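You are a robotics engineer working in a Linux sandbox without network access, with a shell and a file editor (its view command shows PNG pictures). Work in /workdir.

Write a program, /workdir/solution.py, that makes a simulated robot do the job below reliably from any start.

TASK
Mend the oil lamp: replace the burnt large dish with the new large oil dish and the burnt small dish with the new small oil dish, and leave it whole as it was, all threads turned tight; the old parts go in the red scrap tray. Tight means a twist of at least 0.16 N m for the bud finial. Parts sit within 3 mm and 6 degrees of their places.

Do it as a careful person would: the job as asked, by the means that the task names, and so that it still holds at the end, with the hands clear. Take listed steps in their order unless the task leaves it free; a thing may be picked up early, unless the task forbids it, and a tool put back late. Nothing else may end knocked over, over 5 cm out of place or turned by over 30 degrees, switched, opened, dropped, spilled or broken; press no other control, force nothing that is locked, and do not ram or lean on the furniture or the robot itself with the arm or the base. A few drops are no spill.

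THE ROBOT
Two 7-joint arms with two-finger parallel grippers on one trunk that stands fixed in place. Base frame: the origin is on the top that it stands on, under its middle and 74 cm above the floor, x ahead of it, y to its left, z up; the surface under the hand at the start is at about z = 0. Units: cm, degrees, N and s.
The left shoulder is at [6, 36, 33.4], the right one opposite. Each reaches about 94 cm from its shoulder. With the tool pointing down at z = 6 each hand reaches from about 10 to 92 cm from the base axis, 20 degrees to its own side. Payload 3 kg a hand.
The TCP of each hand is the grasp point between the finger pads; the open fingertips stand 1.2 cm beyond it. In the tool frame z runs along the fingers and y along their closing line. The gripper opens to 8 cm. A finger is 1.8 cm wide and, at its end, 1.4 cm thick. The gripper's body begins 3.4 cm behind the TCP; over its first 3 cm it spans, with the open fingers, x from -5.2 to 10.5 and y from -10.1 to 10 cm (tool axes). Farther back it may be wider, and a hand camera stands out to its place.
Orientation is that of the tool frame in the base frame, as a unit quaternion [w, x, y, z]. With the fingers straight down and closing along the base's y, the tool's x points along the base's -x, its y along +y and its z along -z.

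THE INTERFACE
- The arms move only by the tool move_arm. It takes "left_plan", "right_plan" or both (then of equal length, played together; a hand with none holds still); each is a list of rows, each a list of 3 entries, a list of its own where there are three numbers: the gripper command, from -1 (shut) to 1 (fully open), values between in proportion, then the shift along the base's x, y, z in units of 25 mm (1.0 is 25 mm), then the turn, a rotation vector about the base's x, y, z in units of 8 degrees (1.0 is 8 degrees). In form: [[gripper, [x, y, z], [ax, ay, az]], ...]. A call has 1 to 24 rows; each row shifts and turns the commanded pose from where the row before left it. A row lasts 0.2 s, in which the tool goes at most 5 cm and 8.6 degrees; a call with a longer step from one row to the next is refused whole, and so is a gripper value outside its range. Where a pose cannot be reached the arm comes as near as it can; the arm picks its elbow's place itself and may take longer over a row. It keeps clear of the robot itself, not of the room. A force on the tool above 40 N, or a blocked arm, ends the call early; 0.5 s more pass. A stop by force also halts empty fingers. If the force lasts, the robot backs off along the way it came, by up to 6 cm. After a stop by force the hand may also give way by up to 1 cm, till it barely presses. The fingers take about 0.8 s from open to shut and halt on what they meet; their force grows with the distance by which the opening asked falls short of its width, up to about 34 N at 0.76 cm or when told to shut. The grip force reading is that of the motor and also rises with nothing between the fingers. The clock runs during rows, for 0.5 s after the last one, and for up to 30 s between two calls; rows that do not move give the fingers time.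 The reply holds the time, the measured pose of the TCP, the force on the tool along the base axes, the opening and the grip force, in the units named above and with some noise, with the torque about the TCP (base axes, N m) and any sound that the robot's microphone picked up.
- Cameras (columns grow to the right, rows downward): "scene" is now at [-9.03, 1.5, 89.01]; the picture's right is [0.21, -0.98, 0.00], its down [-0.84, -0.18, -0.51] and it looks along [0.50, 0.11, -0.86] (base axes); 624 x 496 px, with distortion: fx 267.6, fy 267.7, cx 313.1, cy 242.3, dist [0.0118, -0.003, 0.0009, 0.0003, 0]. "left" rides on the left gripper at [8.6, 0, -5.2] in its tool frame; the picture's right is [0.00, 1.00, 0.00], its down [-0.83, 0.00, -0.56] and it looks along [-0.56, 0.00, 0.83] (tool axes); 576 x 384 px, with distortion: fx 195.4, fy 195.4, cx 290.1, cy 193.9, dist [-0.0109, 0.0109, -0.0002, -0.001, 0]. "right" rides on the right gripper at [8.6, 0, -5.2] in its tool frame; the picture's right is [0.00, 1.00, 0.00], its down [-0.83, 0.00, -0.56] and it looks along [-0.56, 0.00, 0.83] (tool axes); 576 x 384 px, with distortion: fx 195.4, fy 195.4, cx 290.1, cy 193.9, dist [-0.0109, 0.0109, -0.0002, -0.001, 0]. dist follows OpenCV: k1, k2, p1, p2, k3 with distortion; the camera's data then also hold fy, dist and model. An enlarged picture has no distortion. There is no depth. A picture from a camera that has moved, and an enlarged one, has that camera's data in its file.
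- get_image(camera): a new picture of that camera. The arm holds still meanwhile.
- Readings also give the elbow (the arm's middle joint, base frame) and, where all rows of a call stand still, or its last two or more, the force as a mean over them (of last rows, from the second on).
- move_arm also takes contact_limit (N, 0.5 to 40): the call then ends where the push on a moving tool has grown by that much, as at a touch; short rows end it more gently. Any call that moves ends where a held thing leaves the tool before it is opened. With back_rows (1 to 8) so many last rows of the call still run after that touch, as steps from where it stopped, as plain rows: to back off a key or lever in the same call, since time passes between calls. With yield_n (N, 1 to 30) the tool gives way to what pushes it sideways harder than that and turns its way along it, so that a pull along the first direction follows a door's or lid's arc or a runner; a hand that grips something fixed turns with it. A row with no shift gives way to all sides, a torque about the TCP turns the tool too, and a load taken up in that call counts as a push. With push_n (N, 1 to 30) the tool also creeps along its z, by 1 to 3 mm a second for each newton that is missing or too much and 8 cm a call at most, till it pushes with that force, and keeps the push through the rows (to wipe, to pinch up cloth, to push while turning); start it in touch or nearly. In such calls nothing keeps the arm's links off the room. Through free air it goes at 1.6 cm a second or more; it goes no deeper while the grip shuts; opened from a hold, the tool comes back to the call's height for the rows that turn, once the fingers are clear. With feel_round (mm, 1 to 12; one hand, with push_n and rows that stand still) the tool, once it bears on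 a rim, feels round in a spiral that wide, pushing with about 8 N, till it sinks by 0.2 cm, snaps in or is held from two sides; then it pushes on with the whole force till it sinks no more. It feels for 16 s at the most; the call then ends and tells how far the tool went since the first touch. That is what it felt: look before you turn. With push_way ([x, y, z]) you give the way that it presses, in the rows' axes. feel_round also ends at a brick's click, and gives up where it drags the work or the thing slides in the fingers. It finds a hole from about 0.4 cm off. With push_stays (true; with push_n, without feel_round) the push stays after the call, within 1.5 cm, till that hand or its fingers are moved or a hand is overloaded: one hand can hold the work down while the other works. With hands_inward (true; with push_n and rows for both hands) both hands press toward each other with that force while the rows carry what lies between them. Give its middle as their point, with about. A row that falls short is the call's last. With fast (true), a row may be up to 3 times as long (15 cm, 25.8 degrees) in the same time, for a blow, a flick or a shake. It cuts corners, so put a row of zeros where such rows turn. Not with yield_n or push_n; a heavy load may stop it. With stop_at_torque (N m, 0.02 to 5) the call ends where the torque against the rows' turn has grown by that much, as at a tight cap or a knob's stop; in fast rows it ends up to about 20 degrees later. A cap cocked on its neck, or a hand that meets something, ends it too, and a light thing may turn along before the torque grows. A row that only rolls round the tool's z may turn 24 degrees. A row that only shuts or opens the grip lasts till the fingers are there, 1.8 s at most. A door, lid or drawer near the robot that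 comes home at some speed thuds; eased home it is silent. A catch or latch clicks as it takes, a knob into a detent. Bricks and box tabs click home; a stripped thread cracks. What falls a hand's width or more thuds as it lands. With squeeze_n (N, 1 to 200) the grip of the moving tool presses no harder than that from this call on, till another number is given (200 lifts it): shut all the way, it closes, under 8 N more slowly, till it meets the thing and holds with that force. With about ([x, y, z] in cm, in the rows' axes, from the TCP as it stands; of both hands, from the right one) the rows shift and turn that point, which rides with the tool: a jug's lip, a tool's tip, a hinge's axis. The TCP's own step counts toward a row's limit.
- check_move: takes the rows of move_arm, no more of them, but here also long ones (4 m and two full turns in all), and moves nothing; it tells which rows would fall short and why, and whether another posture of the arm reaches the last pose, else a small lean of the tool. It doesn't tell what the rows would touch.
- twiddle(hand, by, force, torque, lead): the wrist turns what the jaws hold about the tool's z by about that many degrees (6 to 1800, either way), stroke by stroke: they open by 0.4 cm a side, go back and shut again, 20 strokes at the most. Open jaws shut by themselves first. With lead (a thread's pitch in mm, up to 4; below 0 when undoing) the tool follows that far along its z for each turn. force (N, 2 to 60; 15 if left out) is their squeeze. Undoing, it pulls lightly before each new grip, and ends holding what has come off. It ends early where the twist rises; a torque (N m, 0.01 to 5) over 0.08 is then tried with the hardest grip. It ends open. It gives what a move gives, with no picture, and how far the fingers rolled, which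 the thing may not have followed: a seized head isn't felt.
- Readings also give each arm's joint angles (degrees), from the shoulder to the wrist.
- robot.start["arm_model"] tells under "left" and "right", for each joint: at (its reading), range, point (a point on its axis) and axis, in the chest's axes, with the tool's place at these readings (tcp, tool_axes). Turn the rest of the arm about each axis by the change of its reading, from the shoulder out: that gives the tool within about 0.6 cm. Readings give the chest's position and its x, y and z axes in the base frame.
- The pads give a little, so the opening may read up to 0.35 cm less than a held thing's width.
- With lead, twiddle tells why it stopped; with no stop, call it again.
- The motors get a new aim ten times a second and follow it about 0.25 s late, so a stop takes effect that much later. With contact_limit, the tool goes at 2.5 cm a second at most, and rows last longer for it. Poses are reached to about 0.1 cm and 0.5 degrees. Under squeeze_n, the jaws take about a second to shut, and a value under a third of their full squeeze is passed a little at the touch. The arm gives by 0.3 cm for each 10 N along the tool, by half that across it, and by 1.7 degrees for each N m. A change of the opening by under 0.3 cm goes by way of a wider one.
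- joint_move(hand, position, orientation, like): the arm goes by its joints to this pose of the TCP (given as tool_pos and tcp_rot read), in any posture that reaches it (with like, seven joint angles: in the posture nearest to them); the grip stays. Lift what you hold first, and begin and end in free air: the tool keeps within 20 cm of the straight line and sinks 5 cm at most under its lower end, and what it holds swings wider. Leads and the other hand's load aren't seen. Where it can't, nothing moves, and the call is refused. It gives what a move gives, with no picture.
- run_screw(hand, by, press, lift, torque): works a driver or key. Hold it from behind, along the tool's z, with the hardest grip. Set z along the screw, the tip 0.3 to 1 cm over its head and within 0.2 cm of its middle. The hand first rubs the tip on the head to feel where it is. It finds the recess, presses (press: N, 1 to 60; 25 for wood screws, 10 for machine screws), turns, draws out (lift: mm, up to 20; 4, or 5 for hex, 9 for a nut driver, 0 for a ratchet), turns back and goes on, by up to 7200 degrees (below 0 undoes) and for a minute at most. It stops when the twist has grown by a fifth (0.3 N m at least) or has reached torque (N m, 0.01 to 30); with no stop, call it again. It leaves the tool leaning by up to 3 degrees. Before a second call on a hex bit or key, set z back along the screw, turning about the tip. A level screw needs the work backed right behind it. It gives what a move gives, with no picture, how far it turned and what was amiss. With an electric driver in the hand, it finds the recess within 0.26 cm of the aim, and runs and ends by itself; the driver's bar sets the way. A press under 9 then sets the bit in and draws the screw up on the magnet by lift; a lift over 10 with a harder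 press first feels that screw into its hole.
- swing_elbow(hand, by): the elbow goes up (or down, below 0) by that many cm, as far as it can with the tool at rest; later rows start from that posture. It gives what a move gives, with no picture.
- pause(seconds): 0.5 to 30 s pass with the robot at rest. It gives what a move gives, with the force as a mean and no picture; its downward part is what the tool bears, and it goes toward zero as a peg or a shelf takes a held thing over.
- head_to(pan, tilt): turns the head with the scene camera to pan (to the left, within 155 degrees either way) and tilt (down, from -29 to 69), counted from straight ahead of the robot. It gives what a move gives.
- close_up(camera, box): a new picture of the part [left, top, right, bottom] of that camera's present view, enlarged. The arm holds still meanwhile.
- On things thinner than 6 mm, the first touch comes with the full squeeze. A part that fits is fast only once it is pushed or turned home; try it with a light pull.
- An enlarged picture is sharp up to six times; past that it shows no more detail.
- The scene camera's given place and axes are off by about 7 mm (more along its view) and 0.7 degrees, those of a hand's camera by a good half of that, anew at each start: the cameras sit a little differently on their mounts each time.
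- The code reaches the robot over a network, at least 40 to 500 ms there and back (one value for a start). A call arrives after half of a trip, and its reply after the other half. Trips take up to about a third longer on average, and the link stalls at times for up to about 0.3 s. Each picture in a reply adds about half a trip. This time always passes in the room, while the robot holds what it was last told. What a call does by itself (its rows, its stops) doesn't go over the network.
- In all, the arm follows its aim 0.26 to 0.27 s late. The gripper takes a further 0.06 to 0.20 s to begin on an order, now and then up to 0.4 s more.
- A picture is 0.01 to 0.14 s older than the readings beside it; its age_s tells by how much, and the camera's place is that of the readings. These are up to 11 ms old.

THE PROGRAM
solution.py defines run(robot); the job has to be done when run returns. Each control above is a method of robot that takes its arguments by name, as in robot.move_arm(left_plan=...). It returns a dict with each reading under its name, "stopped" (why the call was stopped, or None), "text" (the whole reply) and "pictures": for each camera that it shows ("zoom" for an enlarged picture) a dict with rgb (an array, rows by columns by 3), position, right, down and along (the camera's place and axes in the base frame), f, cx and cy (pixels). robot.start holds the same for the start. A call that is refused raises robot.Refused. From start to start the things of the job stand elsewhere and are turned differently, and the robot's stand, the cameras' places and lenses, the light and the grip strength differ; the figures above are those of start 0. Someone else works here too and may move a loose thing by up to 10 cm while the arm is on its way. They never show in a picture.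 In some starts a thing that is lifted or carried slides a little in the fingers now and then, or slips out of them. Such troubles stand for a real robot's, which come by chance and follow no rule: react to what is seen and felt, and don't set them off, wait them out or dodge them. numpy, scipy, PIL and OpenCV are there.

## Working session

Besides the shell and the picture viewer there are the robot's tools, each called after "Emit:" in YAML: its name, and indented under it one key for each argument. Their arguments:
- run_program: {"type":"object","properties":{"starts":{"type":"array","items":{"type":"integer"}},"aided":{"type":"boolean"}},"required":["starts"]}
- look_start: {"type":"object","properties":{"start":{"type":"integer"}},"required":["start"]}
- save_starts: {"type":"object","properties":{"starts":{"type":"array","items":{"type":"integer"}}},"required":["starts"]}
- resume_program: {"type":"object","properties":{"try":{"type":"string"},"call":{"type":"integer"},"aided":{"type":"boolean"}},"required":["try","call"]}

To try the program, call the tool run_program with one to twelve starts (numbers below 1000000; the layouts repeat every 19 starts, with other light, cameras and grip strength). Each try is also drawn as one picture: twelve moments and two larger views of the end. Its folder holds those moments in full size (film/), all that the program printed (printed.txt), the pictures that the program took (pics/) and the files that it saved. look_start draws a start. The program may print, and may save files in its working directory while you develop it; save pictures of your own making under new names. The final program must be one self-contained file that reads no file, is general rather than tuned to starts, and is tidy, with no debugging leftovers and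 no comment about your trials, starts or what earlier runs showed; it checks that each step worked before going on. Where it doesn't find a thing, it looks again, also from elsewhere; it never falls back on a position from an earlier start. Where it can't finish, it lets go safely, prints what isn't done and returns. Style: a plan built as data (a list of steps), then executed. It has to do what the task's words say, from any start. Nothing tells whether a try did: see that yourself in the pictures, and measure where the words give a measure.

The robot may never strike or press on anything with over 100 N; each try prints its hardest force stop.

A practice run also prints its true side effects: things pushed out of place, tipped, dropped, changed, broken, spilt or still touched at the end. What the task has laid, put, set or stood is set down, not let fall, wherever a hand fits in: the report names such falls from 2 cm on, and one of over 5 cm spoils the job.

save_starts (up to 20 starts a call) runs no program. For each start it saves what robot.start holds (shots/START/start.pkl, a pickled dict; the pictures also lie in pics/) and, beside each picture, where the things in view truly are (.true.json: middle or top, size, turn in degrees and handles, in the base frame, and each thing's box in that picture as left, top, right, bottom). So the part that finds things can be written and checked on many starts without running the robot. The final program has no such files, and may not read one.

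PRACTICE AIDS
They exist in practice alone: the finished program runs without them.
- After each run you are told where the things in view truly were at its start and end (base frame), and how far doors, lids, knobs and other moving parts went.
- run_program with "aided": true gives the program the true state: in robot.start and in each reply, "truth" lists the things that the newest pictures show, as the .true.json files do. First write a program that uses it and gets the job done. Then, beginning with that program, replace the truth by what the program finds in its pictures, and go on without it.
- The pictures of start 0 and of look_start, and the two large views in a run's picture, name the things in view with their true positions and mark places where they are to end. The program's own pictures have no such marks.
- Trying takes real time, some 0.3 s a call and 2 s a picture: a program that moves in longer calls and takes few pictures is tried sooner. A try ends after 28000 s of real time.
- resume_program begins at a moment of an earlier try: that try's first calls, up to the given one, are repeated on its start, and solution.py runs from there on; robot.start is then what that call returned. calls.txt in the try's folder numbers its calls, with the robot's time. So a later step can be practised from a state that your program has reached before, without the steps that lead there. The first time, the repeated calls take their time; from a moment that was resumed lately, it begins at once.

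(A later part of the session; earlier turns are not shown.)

```bash
cd /workdir && cat dev/p4_eye.py && sed -n 1,380p dev/p5_job.py
```

```text
BORNE_OUT = 0.55


class Eye:
    """The camera on one hand."""

    def __init__(self, robot, arm):
        self.robot, self.arm = robot, arm
        self.lens = Picture(robot.start["pictures"][arm.name])
        self.mount = inverse(arm.pose) @ self.lens.pose
        self.error = np.eye(4)
        self.calibrated = False

    def view(self, reply, name):
        view = View(reply["pictures"][name], self.arm.pose, self.arm.width)
        view.pose = view.pose @ self.error
        dump(self, reply, name, view)  # DEV
        return view

    def wide(self):
        return self.view(self.robot.get_image(camera=self.arm.name), self.arm.name)

    def close(self, points):
        """An enlarged view that just holds the points."""
        size = self.lens.size
        pixels = self.lens.project(points, self.arm.pose @ self.mount @ self.error).clip(0, size)
        low, high = pixels.min(0), pixels.max(0)
        half = np.clip(((high - low) / size).max() * 1.05, 1 / 6, 1) * size / 2
        middle = np.clip((low + high) / 2, half, size - half)
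        box = np.rint([*(middle - half), *(middle + half)]).astype(int).tolist()
        return self.view(self.robot.close_up(camera=self.arm.name, box=box), "zoom")

    def measure_standing(self, parts, scene):
        """Measure a stack of upright parts, looking farther round if need be; return the view, or None."""
        poses = [part.pose for part in parts]
        for reaches in ([1.2 if parts[0].measured else 3.2], [12.0, 1.2]):
            for within in reaches:
                view = self.close(np.vstack([hull for part in parts for hull in part.hulls(0.8 * within)]))
                locate_standing([view], parts, scene, within)
                report(view, parts, scene)  # DEV
            if support([view], parts, scene) > BORNE_OUT:
                for part in parts:
                    part.measured = True
                return view
            for part, pose in zip(parts, poses):
                part.pose, part.measured = pose, False
        return None

    def measure_loose(self, part, scene):
        view = self.close(np.vstack(part.hulls(1.0)))
        fit([view], [part], scene, [Freedom([part], (0.1, 0.1, 0.02, 1, 1, 2), shift(part.middle()))])
        report(view, [part], scene)  # DEV
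        return view if support([view], [part], scene) > BORNE_OUT else None

    def measure_load(self, finely=False):
        """See how the load sits in the hand; finely, with a closer look at the end that goes over the rod."""
        arm, part = self.arm, self.arm.load
        for swing in (12, 90):
            part.pose = arm.pose @ arm.hold
            view = self.close(np.vstack(part.hulls(0.6 + swing / 30)))
            locate_held(view, part, swing)
            report(view, [part], [part])  # DEV
            if support([view], [part], [part]) > BORNE_OUT:
                break
        else:
            raise Trouble(f"cannot make out how the {part.name} sits in the {arm.name} hand")
        if finely:
            views = [view, self.close(carry(part.pose, ring(2.0, 0.5, ROUND)))]
            fit(views, [part], [part], [slack_in_hand(part, arm.pose)], (0.1, 0.06, 0.06))
            report(views[1], [part], [part])  # DEV
        arm.hold = inverse(arm.pose) @ part.pose


# ---------------------------------------------------------------- the job

ENOUGH, BARELY = 0.25, -0.8     # marks of poses: good enough, and usable where nothing else is


@dataclass
class Way:
    """How an arm can take a part: by which grip, with which of its poses, how well, and where the other arm is."""
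    arm: Arm
    grip: Grip
    pose: np.ndarray
    mark: float
    idle: np.ndarray


class Job:
    def __init__(self, robot):
        self.robot = robot
        self.arms = [Arm(robot, "left"), Arm(robot, "right")]
        self.eyes = {arm: Eye(robot, arm) for arm in self.arms}
        self.parts = {part.name: part for part in lamp_parts()}
        self.foot, self.finial = self.parts["foot"], self.parts["finial"]
        self.room = Room(self.arms, list(self.parts.values()))
        self.spouts = None              # the way that the old dishes' spouts pointed
        self.spots = None               # bare places on the table
        self.scene_error = np.zeros(3)

    def stack(self):
        return sorted((part for part in self.room.parts if part.place == "lamp"), key=lambda part: part.seat)

    # ------------------------------------------------------------ getting about

    def travel_to(self, arm, goal, insist=True):
        way = self.room.route(arm, goal)
        if way is None and insist:
            self.make_way_for(arm, [arm.aim[:3, 3], goal[:3, 3]])
            way = self.room.route(arm, goal)
        stopped = arm.follow(way + [goal]) if way else "no way is clear"
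        if stopped:
            arm.shunned.append(goal)
            raise Trouble(f"the {arm.name} hand did not arrive: {stopped}")

    def resting_pose(self, idle, places):
        """How an arm keeps out of the way while the other works at these places: pose, balls, shoulder's way."""
        worker = self.room.other(idle)
        shoulder, outward = idle.chain.shoulder * [1, 1, 0], -idle.chain.sense
        places = np.array([*places, (places[0] + worker.chain.shoulder + X * 40) / 2]) * [1, 1, 0]
        nearest = min(places - shoulder, key=length)
        facing = bearing(nearest) + outward * 20 if length(nearest) < 27 else None
        work = np.array([upright(place + Z * z) @ FINGERS_DOWN for place in places for z in (5, 14, 22)])
        links, ease, _ = worker.chain.solve(work)
        busy = np.vstack([links[ease > -90].reshape(-1, 4),
                          [(*place[:2], z, 5.0) for place in places for z in (26, 33, 40, 47)]])
        poses = np.array([upright(shoulder + ring(reach, z, outward * heading), outward * heading) @ FINGERS_DOWN
                          for reach, z in ((42, 36), (36, 36), (31, 42))
                          for heading in range(-30, 81, 10)])
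        links, ease, _ = idle.chain.solve(poses, facing)
        usable = (ease > 0) & (self.room.comfort(idle, poses, idle=np.array([[0, 0, -99.0, 0]])) > 0.25)
        balls = np.concatenate([links, placed_balls(poses, tool_balls(idle.width))], 1)
        poses, balls = np.concatenate([[idle.aim], poses[usable]]), np.concatenate([[idle.balls()], balls[usable]])
        marks = (np.minimum(gap_between(balls[:, len(SHOULDER_BALLS):], busy), 20)
                 - 0.04 * length(poses[:, :3, 3] - idle.aim[:3, 3]))
        marks[0] += 2 if idle.aim[2, 3] > 30 and facing is None else -99
        return poses[marks.argmax()], balls[marks.argmax()], facing

    def make_way_for(self, arm, places):
        idle = self.room.other(arm)
        pose, _, facing = self.resting_pose(idle, places)
        if not np.allclose(pose, idle.aim, atol=0.5):
            self.travel_to(idle, pose, False)
        if facing is not None:
            idle.face(facing)

    def withdraw(self):
        for arm in sorted(self.arms, key=lambda arm: arm.aim[2, 3] > 30):
            arm.opening = 4.0
            self.travel_to(arm, self.resting_pose(arm, [(x, 0, 0) for x in (25, 45, 65)])[0])

    # ------------------------------------------------------------ looking round

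    def robot_balls(self):
        columns = [(*arm.chain.shoulder[:2], z, 8.0) for arm in self.arms for z in (4, 14, 24)]
        return np.vstack([arm.balls() for arm in self.arms] + [columns]) + [0, 0, 0, 2.5]

    def overviews(self, known=()):
        """Pictures of the table, one after the other: from the head, then from the hands at many places."""
        self.withdraw()
        picture = Picture(self.robot.get_image(camera="scene")["pictures"]["scene"])
        picture.pose[:3, 3] -= self.scene_error
        yield picture.sort_colours(self.robot_balls(), known)
        for heading, facing in ((35, 180), (0, 180), (-35, 0), (-35, 180), (-65, 90), (10, 0)):
            for arm in self.arms:
                outward = -arm.chain.sense
                place = arm.chain.shoulder * [1, 1, 0] + ring(40, 36, outward * heading)
                pose = upright(place, outward * (heading - facing)) @ FINGERS_DOWN
                if self.room.comfort(arm, [pose])[0] > 0.25 and self.room.route(arm, pose):
                    self.travel_to(arm, pose)
                    yield self.eyes[arm].wide().sort_colours(self.robot_balls(), known)

    def on_open_table(self, points, margin=4.0):
        free = np.all([points @ way < distance - margin for way, distance in self.room.walls], 0)
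        if self.room.leaflet is not None:
            x, y, _ = carry(inverse(self.room.leaflet), points).T
            free &= (x < -LEAFLET_HALF_DEPTH) | (np.abs(y) > LEAFLET_HALF_WIDTH)
        return free

    def note_walls(self, picture):
        found = spot_wall(picture)
        if found:
            way, distance, end = found
            side = np.cross(way, Z)
            known = [arm.pose[:3, 3] @ side + 14 for arm in self.arms] + [far for _, far in self.room.walls[1:]]
            self.room.walls = [(way, distance), (side, max(end + 5, *known))]

    def note_places(self, found):
        self.room.leaflet, self.room.tray = found["leaflet"], found["tray"]
        for part in self.room.parts:
            if part.name in found:
                part.pose = found[part.name]
            elif "lamp" in found:
                part.pose = raised(found["lamp"], part.seat)

    def survey(self):
        """Find the walls, the leaflet, the tray, the lamp, the new dishes and bare places to put things."""
        room = self.room
        self.note_walls(Picture(self.robot.start["pictures"]["scene"]).sort_colours(self.robot_balls()))
        wanted = {"leaflet": (leaflet_pattern(), span(70, 5), 0.55), "tray": (tray_pattern(), range(0, 180, 10), 0.4),
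                  "lamp": (lamp_pattern(), [0], 0.65)}
        wanted.update({part.name: (part_pattern(part), [0], 0.82) for part in room.parts if part.place == "table"})
        found, from_head, pictures = {}, [], []
        for picture in self.overviews():
            if not pictures or not room.walls:
                self.note_walls(picture)
            for name, (pattern, yaws, enough) in wanted.items():
                if name not in found and room.walls:
                    allowed = None if name == "leaflet" else self.on_open_table
                    score, pose = spot_pattern(picture, pattern, yaws, allowed)
                    print('   spot', name, round(score, 2), pose[:2, 3])  # DEV
                    if score > enough:
                        found[name] = pose
                        from_head += [] if pictures else [name]
                room.leaflet = found.get("leaflet")
            pictures.append(picture)
            if len(found) == len(wanted):
                break
        else:
            raise Trouble("not found: " + ", ".join(sorted(set(wanted) - set(found))))
        self.note_places(found)
        self.calibrate(self.screwing_arm())
        self.spouts = bearing(self.parts["burnt large dish"].pose[:3, 0])
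        error = (found.pop("lamp")[:3, 3] - self.foot.pose[:3, 3]) * ("lamp" in from_head)
        self.scene_error = error * (length(error) < 4)
        self.note_places({name: shift(-self.scene_error * (name in from_head)) @ pose for name, pose in found.items()})
        spots = grid(np.arange(9, 66, 3), np.arange(-69, 61, 3), [0])
        around = spots[:, None] + np.vstack([ring(3, 0, ROUND), ring(8, 0, ROUND)])
        bare = np.any([picture.colour_at("wood", around) > 0 for picture in pictures], 0).mean(1) > 0.9
        self.spots = spots[bare & self.on_open_table(spots)]

    def viewpoints(self, arm, point):
        """The tool poses that the arm can take to look at a point."""
        sights = unit(grid([-0.45, 0, 0.45], [-0.3, 0.05], [1]))
        places = carry(self.eyes[arm].mount, np.vstack([20 * sights, 28 * sights]))
        poses = np.array([upright(point, spin) @ FINGERS_DOWN @ shift(-place) for spin in ROUND for place in places])
        idle = self.resting_pose(self.room.other(arm), [point])[1]
        return poses[self.room.comfort(arm, poses, idle=idle) > 0.9]

    def look_round(self, arm, points):
        """Four views of the points, from sides and distances that tell the most about them and the camera."""
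        eye, point = self.eyes[arm], (points.min(0) + points.max(0)) / 2
        self.make_way_for(arm, [point])
        poses, chosen, knowledge = self.viewpoints(arm, point), [], np.eye(9) / 30
        if len(poses) < 4:
            raise Trouble(f"the {arm.name} hand has no room to look round")
        axes, sights = (poses @ eye.mount)[:, :3, :3], point - (poses @ eye.mount)[:, :3, 3]
        swings = np.radians(np.cross(axes, sights[..., None], axis=1))
        terms = np.concatenate([np.broadcast_to(np.eye(3), axes.shape), axes, swings], 2)
        gains = np.swapaxes(terms, 1, 2) @ terms
        for _ in range(4):
            chosen.append(np.linalg.det(knowledge + gains).argmax())
            knowledge += gains[chosen[-1]]
        spins, views = arm.chain.spin(poses[chosen]), []
        for pose in poses[chosen][np.argsort(spins * (spins.mean() - arm.chain.spin(arm.aim)))]:
            self.travel_to(arm, pose)
            arm.rest(1)
            views.append(eye.close(points))
        return views

    def calibrate(self, arm):
        """Learn how a hand's camera really sits, by looking round the lamp or another standing part."""
        stacks = [self.stack()] + [[part] for part in self.room.known() if part.place in ("table", "tray")]
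        parts = max(stacks if self.foot.measured else stacks[:1],
                    key=lambda parts: min(len(self.viewpoints(arm, parts[0].middle())), 30))
        within = 2.4 if parts[0].measured else 4.0 if self.spouts is None else 11.0
        views = self.look_round(arm, np.vstack([hull for part in parts for hull in part.hulls(0.6 * within)]))
        poses, eye = [part.pose for part in parts], self.eyes[arm]
        error = camera_error(views, parts, within)
        print('   camera', arm.name, *difference(np.eye(4), error), [round(support([view], parts, parts), 2) for view in views])  # DEV
        report(views[0], parts, parts)  # DEV
        eye.calibrated = all(support([view], parts, parts) > BORNE_OUT for view in views)
        for part, pose in zip(parts, poses):
            part.pose, part.measured = (part.pose, True) if eye.calibrated else (pose, False)
        if not eye.calibrated:
            raise Trouble(f"the views of the {parts[0].name} do not agree")
        eye.error = eye.error @ error

    def look(self, arm, part):
        """Measure a part, together with the whole lamp if it is on that. Return the view."""
        parts, scene = self.stack() if part.place == "lamp" else [part], self.room.known()
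        if arm.load:
            arm.load.pose = arm.pose @ arm.hold
            scene.append(arm.load)
        eye = self.eyes[arm]
        view = eye.measure_loose(part, scene) if part.place == "loose" else eye.measure_standing(parts, scene)
        if view is None or part is not self.foot and support([view], [part], scene) < BORNE_OUT:
            part.place = part.place if part is self.foot else "lost"
            raise Trouble(f"the {part.name} is not where it should be")
        return view

    def leads(self, part):
        """Places where a lost part may be, each with how far round it to search, the likeliest first."""
        last, known = part.middle(), self.room.known()
        for count, picture in enumerate(self.overviews(known)):
            score, pose = spot_pattern(picture, part_pattern(part), allowed=lambda points: self.on_open_table(points, 0)
                                       & (length(points - last * [1, 1, 0]) < (200 if count else 30)))
            print('   lead', round(score, 2), pose[:2, 3], 'last', last)  # DEV
            if score > 0.6:
                yield pose[:3, 3], 4.8
            if count == 0:
                yield last, 9.0
                yield from ((each.middle(), each.shape.radius + 3) for each in known
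                            if each.shape.radius > 3 and length((each.middle() - last)[:2]) < 25)

    def find(self, part):
        """Search for a part that was dropped or moved, and measure how it lies."""
        searched, known = [], self.room.known()
        for point, within in self.leads(part):
            point = point * [1, 1, 0]
            sights = {arm: len(self.viewpoints(arm, point + 3 * Z)) for arm in self.arms}
            arm = max(self.arms, key=lambda arm: sights[arm] * (1 + self.eyes[arm].calibrated))
            if sights[arm] < 4 or any(length(point - place) + within < reach + 2 for place, reach in searched):
                continue
            searched.append((point, within))
            if not self.eyes[arm].calibrated or not self.foot.measured:
                self.calibrate(arm)
            places = point + grid(span(within, 0.6), span(within, 0.6), np.arange(0.1, 13, 0.6))
            borne = [each.shape.distance(carry(inverse(each.pose), places)) < 1.2 for each in known]
            places = places[np.any(borne + [places[:, 2] < 1], 0)]
            views = self.look_round(arm, (places[:, None] + ring(part.shape.radius, 2, ROUND[::3])).reshape(-1, 3))
            guess = replace(part, place="loose", measured=True)
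            locate_loose(views, guess, known, places)
            dump_find(views, guess, known, places)  # DEV
            if support(views, [guess], known + [guess]) > BORNE_OUT and all(
                    length(each.middle() - guess.middle()) > 0.3 for each in known):
                part.pose, part.place, part.measured = guess.pose, "loose", True
                return
        raise Trouble(f"the {part.name} is nowhere to be seen")

    # ------------------------------------------------------------ choosing hand, grip and place

    @staticmethod
    def lift_for(pose):
        """How far a part is lifted from a pose, or held over it: clear of the rod, if it is on the lamp."""
        return max(5.0, ROD_TOP + 2.0 - pose[2, 3]) if pose[2, 3] > 3 else 5.0

    def work_marks(self, arm, part, pose, tools, opening, idle=None, ignored=()):
        """Marks for tool poses that take or set a part at the height of a pose."""
        ignored = [part, *ignored] + (self.stack() if pose[2, 3] > 3 else [])
        both = np.concatenate([tools, raised(tools, self.lift_for(pose))])
        return self.room.comfort(arm, both, opening, ignored, idle).reshape(2, -1).min(0)

    def ways(self, part, choices, goal):
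        """For each arm and each of the grips, the best way to take a part."""
        others = [each for each in self.room.known() if each is not part and part.place == "loose"]
        for arm in self.arms:
            idle = self.resting_pose(self.room.other(arm), [part.pose[:3, 3], goal])[1]
            for grip in choices:
                tools = part.pose @ grip.poses
                marks = self.work_marks(arm, part, part.pose, tools, grip.opening, idle, others)
                balls = placed_balls(tools, tool_balls(grip.opening))
                for each in others:
                    gaps = each.shape.distance(carry(inverse(each.pose), balls[..., :3])) - 0.75 * balls[..., 3]
                    marks = np.minimum(marks, 2 * gaps.min(1))
                best = (np.minimum(marks, 2) - np.abs(arm.chain.spin(tools) - arm.chain.spin(arm.aim)) / 1000).argmax()
                yield Way(arm, grip, grip.poses[best], marks[best], idle)

    def setting_marks(self, part, way, poses):
        return self.work_marks(way.arm, part, poses[0], poses @ way.pose, way.grip.opening, way.idle)

    def free_spots(self, part):
        """Bare places on the table, each with its distance from whatever else is there."""
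        room = self.room.clearance(np.insert(self.spots + Z, 3, part.shape.radius, 1)[:, None], [part])
        room = np.min([room, length(self.spots - self.foot.pose[:3, 3]) - 13]
                      + [length(self.spots - arm.chain.shoulder * [1, 1, 0]) - 22 for arm in self.arms], 0)
        if not (room > 2).any():
            raise Trouble(f"there is no room on the table for the {part.name}")
        return self.spots[room > 2], room[room > 2]

    def targets(self, part, destination, spot=None):
        """Poses in which a part may be left at a destination, each with how welcome it is."""
        radius, yaws, posture = part.shape.radius, ROUND, np.eye(4)
        if destination == "lamp":
            places, welcome = [self.foot.pose[:3, 3] + Z * part.seat], 0.0
            yaws = self.spouts + SPOUT_SPACING * np.arange(5) if part.shape.rim else ROUND
        elif destination == "tray":
            half_x, half_y = TRAY_HALF - radius - 1.0
            places = carry(self.room.tray, grid(np.linspace(-half_x, half_x, 3), [-half_y, half_y], [TRAY_FLOOR]))
            gaps = np.min([length(places - other.pose[:3, 3]) - radius - other.shape.radius
                           for other in self.room.known() if other is not part], 0)
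            free = gaps >= min(0.2, gaps.max())
            places, welcome, yaws = places[free], np.minimum(gaps[free], 2) / 4, np.arange(0, 360, 15)
        elif spot is not None:
            places, welcome = [spot], 0.0
        else:
            places, room = self.free_spots(part)
            welcome = np.minimum(room, 11) / 4 - length(places - self.foot.pose[:3, 3]) / 30
        if destination == "loose":
            posture = shift([-part.shape.height / 2, 0, radius - 0.05]) @ turn(Y, 90)
        poses = np.array([upright(place, yaw) @ posture for place in places for yaw in yaws])
        return poses, np.repeat(welcome, len(yaws))

    def goal_place(self, destination):
        return (self.room.tray if destination == "tray" else self.foot.pose)[:3, 3]

    def relays(self, part, firsts, lasts):
        """For each first way, the best spot from which one of the last ways can go on: (mark, way, place, spot)."""
        spots, room = self.free_spots(part)
        poses, onward = self.targets(part, "table")[0], np.full(len(spots), -9.0)
        for way, mark in lasts:
            if mark > BARELY:
                marks = self.setting_marks(part, way, poses).reshape(len(spots), -1)
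                any_yaw = np.min([np.roll(marks, k, 1) for k in range(3)], 0).max(1)
                onward = np.maximum(onward, np.minimum(any_yaw, mark))
        welcome = np.minimum(room, 8) / 16 - length(spots - part.pose[:3, 3]) / 400
        for way in sorted(firsts, key=lambda way: -way.mark)[:10]:
            marks = np.minimum(self.setting_marks(part, way, poses).reshape(len(spots), -1).max(1), onward)
            best = (np.minimum(marks, 1.5) + welcome).argmax()
            yield min(way.mark, marks[best]), way, "table", spots[best]

    def choose(self, part, destination):
        """How to move a part: the way to take it, where to leave it, and on which spot of the table.

        Where no usual grip can both take it and bring it there, it is left where one can go on.
        """
        poses, goal = self.targets(part, destination)[0], self.goal_place(destination)
        usual = list(self.ways(part, grips(part.shape), goal))
        arms = [self.screwing_arm()] if part is self.finial and destination == "lamp" else self.arms
        lasts = [(way, self.setting_marks(part, way, poses).max()) for way in usual if way.arm in arms]
        choices = [(min(way.mark, mark), way, destination, None) for way, mark in lasts]
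        if max(choice[0] for choice in choices) < ENOUGH:
            choices += self.relays(part, [way for way in usual if way.mark > BARELY], lasts)
        if max(choice[0] for choice in choices) < ENOUGH:
            unusual = [way for way in self.ways(part, grips(part.shape, True), goal) if way.mark > BARELY]
            choices += self.relays(part, unusual, lasts)
            if not part.shape.rim:
                choices += [(min(way.mark, 0.1 + way.mark / 50), way, "loose", None) for way in unusual]
        mark, *best = max(choices, key=lambda choice: min(choice[0], 1.5)
                          + 0.5 * (choice[0] > ENOUGH and self.eyes[choice[1].arm].calibrated))
        if mark < BARELY:
            raise Trouble(f"no hand can bring the {part.name} to the {destination}")
        return best

    def choose_target(self, arm, destination, spot):
        part = arm.load
        poses, welcome = self.targets(part, destination, spot)
        if destination == "loose":
            poses = poses @ turn(Z, -bearing(arm.hold[2, :3]))
        tools = poses @ inverse(arm.hold)
        marks = self.work_marks(arm, part, poses[0], tools, arm.grasp.opening)
        if marks.max() < BARELY:
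            raise Trouble(f"the {arm.name} hand cannot set the {part.name} down at the {destination}")
        if part is self.finial and destination == "lamp":
            turning = np.abs(arm.chain.spin(tools) - self.stroke(arm)[1]) / 30
        else:
            turning = np.abs(arm.chain.spin(tools) - arm.chain.spin(arm.aim)) / 400
        merit = np.minimum(marks, 2) + np.minimum(marks, 0.5) * 20 + welcome - turning
        for _ in range(6):
            best = merit.argmax()
            if self.room.route(arm, raised(tools[best], self.lift_for(poses[best]))):
```

```bash
cd /workdir && sed -n 380,720p dev/p5_job.py; cat dev/x_dev.py dev/x_tail.py
```

```text
            if self.room.route(arm, raised(tools[best], self.lift_for(poses[best]))):
                break
            merit[length(tools[:, :3, 3] - tools[best, :3, 3]) < 4] -= 5
        return poses[best]

    # ------------------------------------------------------------ taking and setting down

    def take(self, part, way):
        """Pick a part up, unless a close look shows that it lies otherwise than was thought."""
        arm, lift, planned = way.arm, self.lift_for(part.pose), part.pose @ way.pose
        arm.opening = way.grip.opening
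        self.travel_to(arm, raised(planned, lift))
        self.look(arm, part)
        tool = part.pose @ way.pose
        if length(tool[:3, 3] - planned[:3, 3]) > 0.7:
            return
        near = tool @ shift(-2.2 * Z)
        stopped = arm.follow(line(arm.aim, near, 2.0) + [near]) or arm.go(tool, 0.4, contact_limit=6)
        show(arm, 'at grip', stopped)  # DEV
        if length(tool[:3, 3] - arm.pose[:3, 3]) < 0.5:
            if not stopped:
                arm.settle(tool, 0.06)
            arm.set_jaws(0)
        if not way.grip.thickness[0] < arm.width < way.grip.thickness[1]:
            arm.shunned.append(tool)
            raise Trouble(f"the {arm.name} hand did not get hold of the {part.name}")
        arm.load, arm.hold, arm.grasp, part.place = part, inverse(arm.pose) @ part.pose, way.grip, "hand"
        away = (part.middle() - self.foot.middle()) * [1, 1, 0]
        overhang = LARGE_DISH.radius + max(part.shape.radius, 3) - length(away)
        if overhang > 0 and part.middle()[2] < 4 and len(self.stack()) > 1:
            arm.go(shift(unit(away) * overhang + Z) @ arm.aim, 0.5, contact_limit=10)
        stopped = arm.go(raised(arm.aim, lift), 1.0)
        if stopped:
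            raise Trouble(f"the {part.name} did not come up: {stopped}")
        self.eyes[arm].measure_load()

    def lower(self, arm, height, push, fine=0.7):
        """Bring the TCP down to a height, giving way sideways, until the load rests. The last part goes slowly."""
        stuck = 0
        for _ in range(12):
            before = arm.pose[2, 3]
            levels = [before]
            while levels[-1] > height:
                levels.append(levels[-1] - (0.45 if levels[-1] > height + fine + 0.45 else 0.12))
            stopped = arm.follow([raised(arm.aim, level - before) for level in levels[1:]], contact_limit=push)
            show(arm, f'lower {arm.pose[2,3]-height:.2f}', stopped)  # DEV
            stuck = stuck + 1 if arm.pose[2, 3] > before - 0.08 else 0
            if not stopped or stuck == 2 or arm.pose[2, 3] < height + fine - 0.15:
                break
            arm.rest(3)
            sideways = arm.force * [1, 1, 0]
            if length(sideways) > 0.8:
                arm.go(shift(unit(sideways) * (0.03 + length(sideways) / 70)) @ arm.aim)

    def thread_on(self, arm, tool):
        """Bring the load's hole over the tip of the rod and a little way down it."""
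        level = raised(tool, ROD_TOP - arm.load.seat)
        over = raised(level, 0.25)
        arm.follow(line(arm.aim, raised(level, 1.5)) + [over, over])
        arm.settle(over, 0.04)
        if arm.load is not self.finial:
            self.lower(arm, level[2, 3] - 0.7, 3.5, 0.3)
            if arm.pose[2, 3] > level[2, 3] - 0.4:
                raise Trouble(f"the {arm.load.name} does not go over the rod")

    def let_go(self, arm, place):
        part = arm.unload(place)
        arm.aim = arm.pose
        above, back = raised(arm.aim, self.lift_for(part.pose)), arm.aim @ shift(-2.2 * Z)
        arm.set_jaws(arm.grasp.opening)
        arm.follow(line(arm.aim, back, 0.8) + line(back, above, 2.0) + [above])

    def look_at_tray(self, arm):
        picture = self.eyes[arm].wide().sort_colours(self.robot_balls(), [replace(arm.load, pose=arm.pose @ arm.hold)])
        score, pose = spot_pattern(picture, tray_pattern(), range(0, 180, 10), self.on_open_table)
        before = match(picture, tray_pattern(), np.array([[*self.room.tray[:2, 3], bearing(self.room.tray[:3, 0])]]))
        report_tray(picture, self.room.tray, pose, before, score)  # DEV
        if score > max(0.4, before[0] + 0.04):
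            self.room.tray = pose

    def put(self, arm, destination, spot):
        part, on_lamp = arm.load, destination == "lamp"
        pose = self.choose_target(arm, destination, spot)
        if destination == "tray":
            self.travel_to(arm, raised(pose, 12) @ inverse(arm.hold))
            self.look_at_tray(arm)
            pose = self.choose_target(arm, destination, spot)
        self.travel_to(arm, raised(pose, self.lift_for(pose)) @ inverse(arm.hold))
        if on_lamp:
            self.look(arm, self.foot)
            pose[:2, 3] = self.foot.pose[:2, 3]
        self.eyes[arm].measure_load(on_lamp)
        tool = pose @ inverse(arm.hold)
        if on_lamp:
            self.thread_on(arm, tool)
        else:
            arm.go(raised(tool, 3.0))
        rise = THREAD_LENGTH if on_lamp and part is self.finial else 0.0
        self.lower(arm, tool[2, 3] + rise - 0.35, 8 if on_lamp and part.shape is STEM else 3.5)
        if arm.pose[2, 3] > tool[2, 3] + rise + (0.12 if rise else 0.4):
            arm.shunned += [] if on_lamp else [tool]
            raise Trouble(f"the {part.name} does not go all the way down")
        if rise:
            self.roll_to(arm, self.stroke(arm)[0], True, stop_at_torque=0.12)
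        self.let_go(arm, destination)
        if destination != "loose":
            place = self.foot.pose[:2, 3] if on_lamp else part.pose[:2, 3]
            part.pose = upright([*place, pose[2, 3] + rise], bearing(part.pose[:3, 0]))
        self.look(arm, part)

    def move(self, name, destination):
        part = self.parts[name]
        for _ in range(10):
            if part.place == destination:
                return
            if part.place == "lost":
                self.find(part)
            arm, stop, spot = next((arm for arm in self.arms if arm.load is part), None), destination, None
            if arm is None:
                way, stop, spot = self.choose(part, destination)
                arm = way.arm
                print(name, arm.name, stop, spot, round(way.mark, 2))  # DEV
                if not self.eyes[arm].calibrated or not self.foot.measured:
                    self.calibrate(arm)
                    continue
                self.make_way_for(arm, [part.pose[:3, 3], self.goal_place(stop) if spot is None else spot])
                self.take(part, way)
            if arm.load:
                self.put(arm, stop, spot)
        raise Trouble(f"the {name} has not come to the {destination}")

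    # ------------------------------------------------------------ the thread

    def on_finial(self, spin, rise):
        """The tool's pose on the finial, when that stands rise over its seat."""
        return upright(self.foot.pose[:3, 3] + Z * (self.finial.seat + FINIAL.grip[1] + rise), spin) @ FINGERS_DOWN

    def spin_range(self, arm, idle=None):
        """The widest range of spins, as (least, most, mark), through which the tool can turn on the finial."""
        middle = bearing(self.foot.pose[:3, 3] - arm.chain.shoulder) - arm.chain.sense * arm.chain.limits[6].mean()
        spins = middle + span(140, 5)
        marks = self.room.comfort(arm, [self.on_finial(spin, 0) for spin in spins], FINIAL.opening, self.stack(), idle)
        runs, count = ndimage.label(marks > 0)
        if not count:
            return middle, middle, -1.0
        longest = runs == np.bincount(runs)[1:].argmax() + 1
        return spins[longest][0], spins[longest][-1], marks[longest].max()

    def screwing_arm(self):
        """The arm that has the most room to turn the finial."""
        def room_to_turn(arm):
            least, most, mark = self.spin_range(arm, self.resting_pose(self.room.other(arm), [self.foot.middle()])[1])
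            return (most - least) * min(mark, 1.0) + 30 * self.eyes[arm].calibrated
        return max(self.arms, key=room_to_turn)

    def stroke(self, arm):
        """The least and the most spin of a stroke. It is a whole number of the finial's eight sides long."""
        least, most, _ = self.spin_range(arm)
        stroke = (most - least) // 45 * 45
        if stroke < 45:
            raise Trouble("there is no room to turn the finial")
        return (least + most - stroke) / 2, (least + most + stroke) / 2

    def roll_to(self, arm, spin, along_thread=False, **options):
        start, change = arm.aim, spin - arm.chain.spin(arm.aim)
        turns = np.linspace(0, change, int(abs(change) / (20 if along_thread else 23)) + 2)[1:]
        lead = THREAD_PITCH / 360 * along_thread
        return arm.follow([raised(start, lead * angle) @ turn(Z, -angle) for angle in turns], **options)

    def finial_rise(self, arm):
        """Look how far the finial stands over its seat."""
        view, scene = self.look(arm, self.foot), self.room.known()
        seated = raised(self.foot.pose, self.finial.seat)
        self.finial.pose = search([view], self.finial, [seated], grid([0], [0], np.arange(-0.2, 1, 0.05)), 0.1)[0][1]
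        fit([view], [self.finial], scene, [Freedom([self.finial], (0.02, 0.02, 0.2, 0, 0, 0))], (0.1, 0.06, 0.06))
        report(view, [self.finial], scene)  # DEV
        if support([view], [self.finial], scene) < BORNE_OUT:
            self.finial.place = "lost"
            raise Trouble("the finial does not stand on the rod")
        return self.finial.pose[2, 3] - self.finial.seat

    def reach_finial(self):
        """Bring the open hand round the finial. Return the arm, the ends of its stroke and the finial's rise."""
        arm = self.screwing_arm()
        if not self.eyes[arm].calibrated or not self.foot.measured:
            self.calibrate(arm)
        self.make_way_for(arm, [self.foot.middle()])
        arm.opening, spin = FINIAL.opening, np.clip(arm.chain.spin(arm.aim), *self.stroke(arm))
        self.travel_to(arm, self.on_finial(spin, 5.5))
        rise = self.finial_rise(arm)
        stopped = arm.go(self.on_finial(spin, 4.5)) or arm.go(self.on_finial(spin, rise), 0.5, contact_limit=6)
        if stopped:
            raise Trouble(f"the {arm.name} hand did not get round the finial: {stopped}")
        return arm, *self.stroke(arm), rise

    def grip_finial(self, arm, spin, rise):
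        """Open the hand, turn it back to a spin and shut it on the finial."""
        arm.set_jaws(FINIAL.opening)
        self.roll_to(arm, spin)
        arm.settle(self.on_finial(spin, rise), 0.1)
        arm.aim = arm.pose
        arm.set_jaws(0)
        if not FINIAL.thickness[0] < arm.width < FINIAL.thickness[1]:
            raise Trouble(f"the {arm.name} hand did not get hold of the finial")

    def unscrew(self):
        """Undo the finial stroke by stroke, until a light pull lifts it off."""
        if self.finial.place != "lamp":
            return
        arm, least, most, first = self.reach_finial()
        lead = THREAD_PITCH * (most - least) / 360
        for rise in np.arange(first, THREAD_LENGTH + 0.4, lead):
            self.grip_finial(arm, least, min(rise, THREAD_LENGTH))
            stopped = self.roll_to(arm, most, True)
            show(arm, f'undo {rise:.2f}', stopped)  # DEV
            if stopped:
                raise Trouble(f"the finial does not turn: {stopped}")
            if rise + lead > THREAD_LENGTH - 0.1:
                before = arm.aim
                self.finial.pose[2, 3] = self.finial.seat + THREAD_LENGTH
                hold = inverse(arm.pose) @ self.finial.pose
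                if not arm.go(raised(before, 0.6), 0.1, contact_limit=3.5):
                    arm.load, arm.hold, arm.grasp, self.finial.place = self.finial, hold, grips(FINIAL)[0], "hand"
                    arm.go(raised(arm.aim, 4), 1.0)
                    self.eyes[arm].measure_load()
                    return
                arm.go(before)
        raise Trouble("the finial does not come off")

    def tighten(self):
        """Turn the finial down until it seats, then to the torque; check that it is both down and tight."""
        self.move("finial", "lamp")
        arm, least, most, first = self.reach_finial()
        for rise in np.arange(first, -0.3, -THREAD_PITCH * (most - least) / 360):
            self.grip_finial(arm, most, max(rise, 0))
            stopped = self.roll_to(arm, least, True, stop_at_torque=0.12)
            show(arm, f'do {rise:.2f}', stopped)  # DEV
            if stopped and rise < 0.25:
                break
        reply = arm.read(self.robot.twiddle(hand=arm.name, by=180, force=30, torque=TIGHT, lead=10 * THREAD_PITCH))
        print(reply['text'][reply['text'].index('head pan'):])  # DEV
        arm.aim = arm.pose
        arm.set_jaws(FINIAL.opening)
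        arm.go(raised(arm.aim, 5.5), 1.5)
        rise = self.finial_rise(arm)
        if rise > max(0.3, first - 0.1):
            self.unscrew()
        if rise > 0.2 or "torque asked" not in (reply["stopped"] or ""):
            raise Trouble("the finial is not yet down and tight")

    # ------------------------------------------------------------ the end, and mishaps

    def inspect(self):
        """See from the head that the old dishes are still in the tray, and leave the hands clear."""
        picture = next(self.overviews())
        for part in self.room.parts:
            if part.colour == "dark":
                print('   inspect', part.name, picture.colour_at("red", carry(part.pose, ring(2.0, 1.0, ROUND))).mean())  # DEV
                if picture.colour_at("red", carry(part.pose, ring(2.0, 1.0, ROUND))).mean() > 0.3:
                    part.place = "lost"
                self.move(part.name, "tray")
        self.withdraw()

    def back_off(self):
        """Open empty hands and lift low ones."""
        for arm in self.arms:
            arm.aim = arm.pose
            if arm.load is None and arm.opening == 0:
                arm.set_jaws(arm.width + 1.0)
            if arm.aim[2, 3] < 18:
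                near_lamp = length(arm.aim[:2, 3] - self.foot.pose[:2, 3]) < 8
                arm.go(raised(arm.aim, 19 - arm.aim[2, 3] if near_lamp else 5), 0.5, contact_limit=15)

    def set_aside(self):
        """Set down by touch whatever a hand holds, to be looked at and taken anew."""
        for arm in self.arms:
            if arm.load:
                pose = self.choose_target(arm, "table", None)
                self.travel_to(arm, raised(pose, 6) @ inverse(arm.hold))
                self.lower(arm, 1.0, 3.5)
                self.let_go(arm, "lost")
                self.eyes[arm].calibrated = False

    def perform(self, action, arguments):
        """Try a step until it has worked; after each mishap back off, and after every second one begin afresh."""
        for attempt in range(ATTEMPTS):
            try:
                if attempt:
                    self.back_off()
                if attempt and attempt % 2 == 0:
                    self.set_aside()
                action(self, *arguments)
                return True
            except (Trouble, self.robot.Refused) as trouble:
                print("Trouble:", trouble)
        return False

    def give_up(self):
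        self.back_off()
        self.set_aside()
        self.withdraw()


ATTEMPTS = 8
PLAN = [
    ("find the lamp, the new dishes and the tray", Job.survey, ()),
    ("unscrew the finial", Job.unscrew, ()),
    ("stand the finial aside", Job.move, ("finial", "table")),
    ("put the burnt small dish in the tray", Job.move, ("burnt small dish", "tray")),
    ("stand the stem aside", Job.move, ("stem", "table")),
    ("put the burnt large dish in the tray", Job.move, ("burnt large dish", "tray")),
    ("fit the new large dish", Job.move, ("new large dish", "lamp")),
    ("fit the stem", Job.move, ("stem", "lamp")),
    ("fit the new small dish", Job.move, ("new small dish", "lamp")),
    ("screw the finial on tight", Job.tighten, ()),
    ("check the tray and draw the hands back", Job.inspect, ()),
]


def run(robot):
    job = Job(robot)
    for number, (title, action, arguments) in enumerate(PLAN):
        print('==', title, job.arms[0].clock, job.arms[1].clock)  # DEV
        if not job.perform(action, arguments):
            job.perform(Job.give_up, ())
            print("Not done:", "; ".join(step[0] for step in PLAN[number:]))
            return
    print("The lamp is mended.")
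import pickle
np.set_printoptions(suppress=True,precision=2,linewidth=200)
NAMES={'foot':'oil lamp foot','stem':'lamp stem','finial':'bud finial','new large dish':'large oil dish','new small dish':'small oil dish','burnt large dish':'burnt large dish','burnt small dish':'burnt small dish'}
COUNT=[0]
def truth(r): return {t['name']:t for t in r.get('truth') or []}
def hub(t):
    k=.33 if 'large' in t['name'] else .22 if 'small' in t['name'] else 0
    c=np.array(t['centre'])-ring(k,0,t['yaw']-90);c[2]=t['foot_top_z'][0];return upright(c,t['yaw']-90)
def show(A,tag='',st=None): print('  ',tag,'F',A.force.round(1),'w',A.width,(st or '')[28:60])
def dump(eye,reply,name,view):
    COUNT[0]+=1;view.number=COUNT[0];view.truth=truth(reply)
    pickle.dump(dict(hand=eye.arm.name,tool=view.tool,width=view.opening,error=eye.error,truth=view.truth,pic=reply['pictures'][name],parts=[]),open(f'v{COUNT[0]:03d}.pkl','wb'))
def versus(view,p):
    t=view.truth.get(NAMES[p.name])
    if not t: return f'at {p.pose[:3,3]} lean {lean(p.pose):.1f} yaw {bearing(p.pose[:3,0])%72:.0f}'
    c=np.array([*hub(t)[:2,3],t['centre'][2]])
    return f"err {p.middle()-c} lean {lean(p.pose):.1f}/{t['tilt']}"+' BIG'*int(length(p.middle()-c)>.17)
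def report(view,parts,scene):
    p=parts[-1]
    pickle.dump([(q.name,q.place,q.pose) for q in parts],open(f'f{view.number:03d}.pkl','wb'))
    print(f'   v{view.number} {p.name} {p.place} sup {support([view],parts,scene):.2f} {support([view],[p],scene):.2f}',versus(view,p))
def report_tray(view,old,new,before,score):
    t=view.truth.get('red scrap tray');c=t['centre'][:2] if t else old[:2,3];y=t['yaw'] if t else bearing(old[:3,0])
    print('   tray',before,old[:2,3]-c,round(wrap(bearing(old[:3,0])-y,180)),'->',round(score,2),new[:2,3]-c,round(wrap(bearing(new[:3,0])-y,180)))
def dump_find(views,guess,known,places):
    pickle.dump(dict(views=[v.number for v in views],guess=(guess.name,guess.pose),known=[(q.name,q.place,q.pose) for q in known],places=places),open(f'find{views[0].number:03d}.pkl','wb'))
    print(f'   FIND v{views[0].number} {guess.name} n {len(places)} sup {support(views,[guess],known+[guess]):.2f}',guess.middle(),versus(max(views,key=lambda v:NAMES[guess.name] in v.truth),guess))

_run=run
def run(robot):
    import contextlib,traceback
    with open('log.txt','w',buffering=1) as f, contextlib.redirect_stdout(f):
        try: _run(robot)
        except Exception: traceback.print_exc(file=f)
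    L=open('log.txt').read().strip().split('\n')
    print(sum(l.startswith('Trouble') for l in L),'troubles /',L[-1][:90])
```

```bash
cd /workdir; cat dev/vlib.py; cat tr.sh mk.sh; ls dev
```

```text
import pickle,glob,sys,time
from PIL import Image
for f in 'p1_base p1b_shapes p2_motion p2b_room p3_coarse p3b_edges x_common'.split(): exec(compile(open(f'/workdir/dev/{f}.py').read(),f,'exec'))
def load(run,n):
    d=pickle.load(open(f'/workdir/runs/{run}/v{int(n):03d}.pkl','rb'))
    tool=d['tool'] if 'tool' in d else camera_pose(d['pic'])@inverse(d['given'])
    v=View(d['pic'],tool,d['width']);v.d=d
    P={p.name:p for p in lamp_parts()};parts=[]
    for name,place,pose in d['parts']:
        p=P[name];p.place=place;p.pose=pose;t=d['truth'].get(NAMES[name])
        if t: p.pose=hub(t);p.pose[2,3]=t['centre'][2]-t['size'][2]/2;p.tilt=t['tilt']
        else: p.tilt=0
        p.true=p.pose.copy();parts.append(p)
    return v,parts
def overlay(v,parts,s=1.6,scene=None):
    im=cv2.resize(v.rgb.astype(np.uint8),None,fx=s,fy=s,interpolation=cv2.INTER_CUBIC)
    for p in parts:
        for x,y in (v.project(v.outline(p,scene or parts)[0])+.5)*s-.5: cv2.circle(im,(int(x*16),int(y*16)),14,(0,255,255),-1,cv2.LINE_AA,4)
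    return im
def save(ims,cols):
    ims=list(ims)
    while len(ims)%cols: ims.append(ims[0]*0)
    Image.fromarray(np.vstack([np.hstack(ims[i:i+cols]) for i in range(0,len(ims),cols)])).save('/workdir/pics/m.png')
#!/bin/bash
for d in /workdir/runs/$1*; do echo "#### $(basename $d)"; grep -E -B${2:-1} "^Trouble|FIND|Traceback|Error|Not done" $d/log.txt | grep -v '^--' | sed -E 's/ +/ /g; s/stopped in row [0-9]+ \((left|right) hand\)://; s/; the commanded.*//' | cut -c1-130; done
#!/bin/bash
cd /workdir; export OMP_NUM_THREADS=1 OPENBLAS_NUM_THREADS=1
python3 dev/mock.py 0 1 2 3 4 5 6 7 8 9 > /tmp/a.txt 2>&1 & python3 dev/mock.py 10 11 12 13 14 15 16 17 18 > /tmp/b.txt 2>&1; wait; cat /tmp/a.txt /tmp/b.txt | cut -c1-400
cam016.pkl
col.py
core.py
e1.py
kin.py
lib0.py
mock.py
p1_base.py
p1b_shapes.py
p2_motion.py
p2b_room.py
p3_coarse.py
p3b_edges.py
p4_aided.py
p4_eye.py
p5_job.py
rect.py
t1.py
t2.py
t3.py
t4.py
t5.py
t_coarse.py
top.py
vlib.py
vv.py
why.py
x_common.py
x_dev.py
x_tail.py
```

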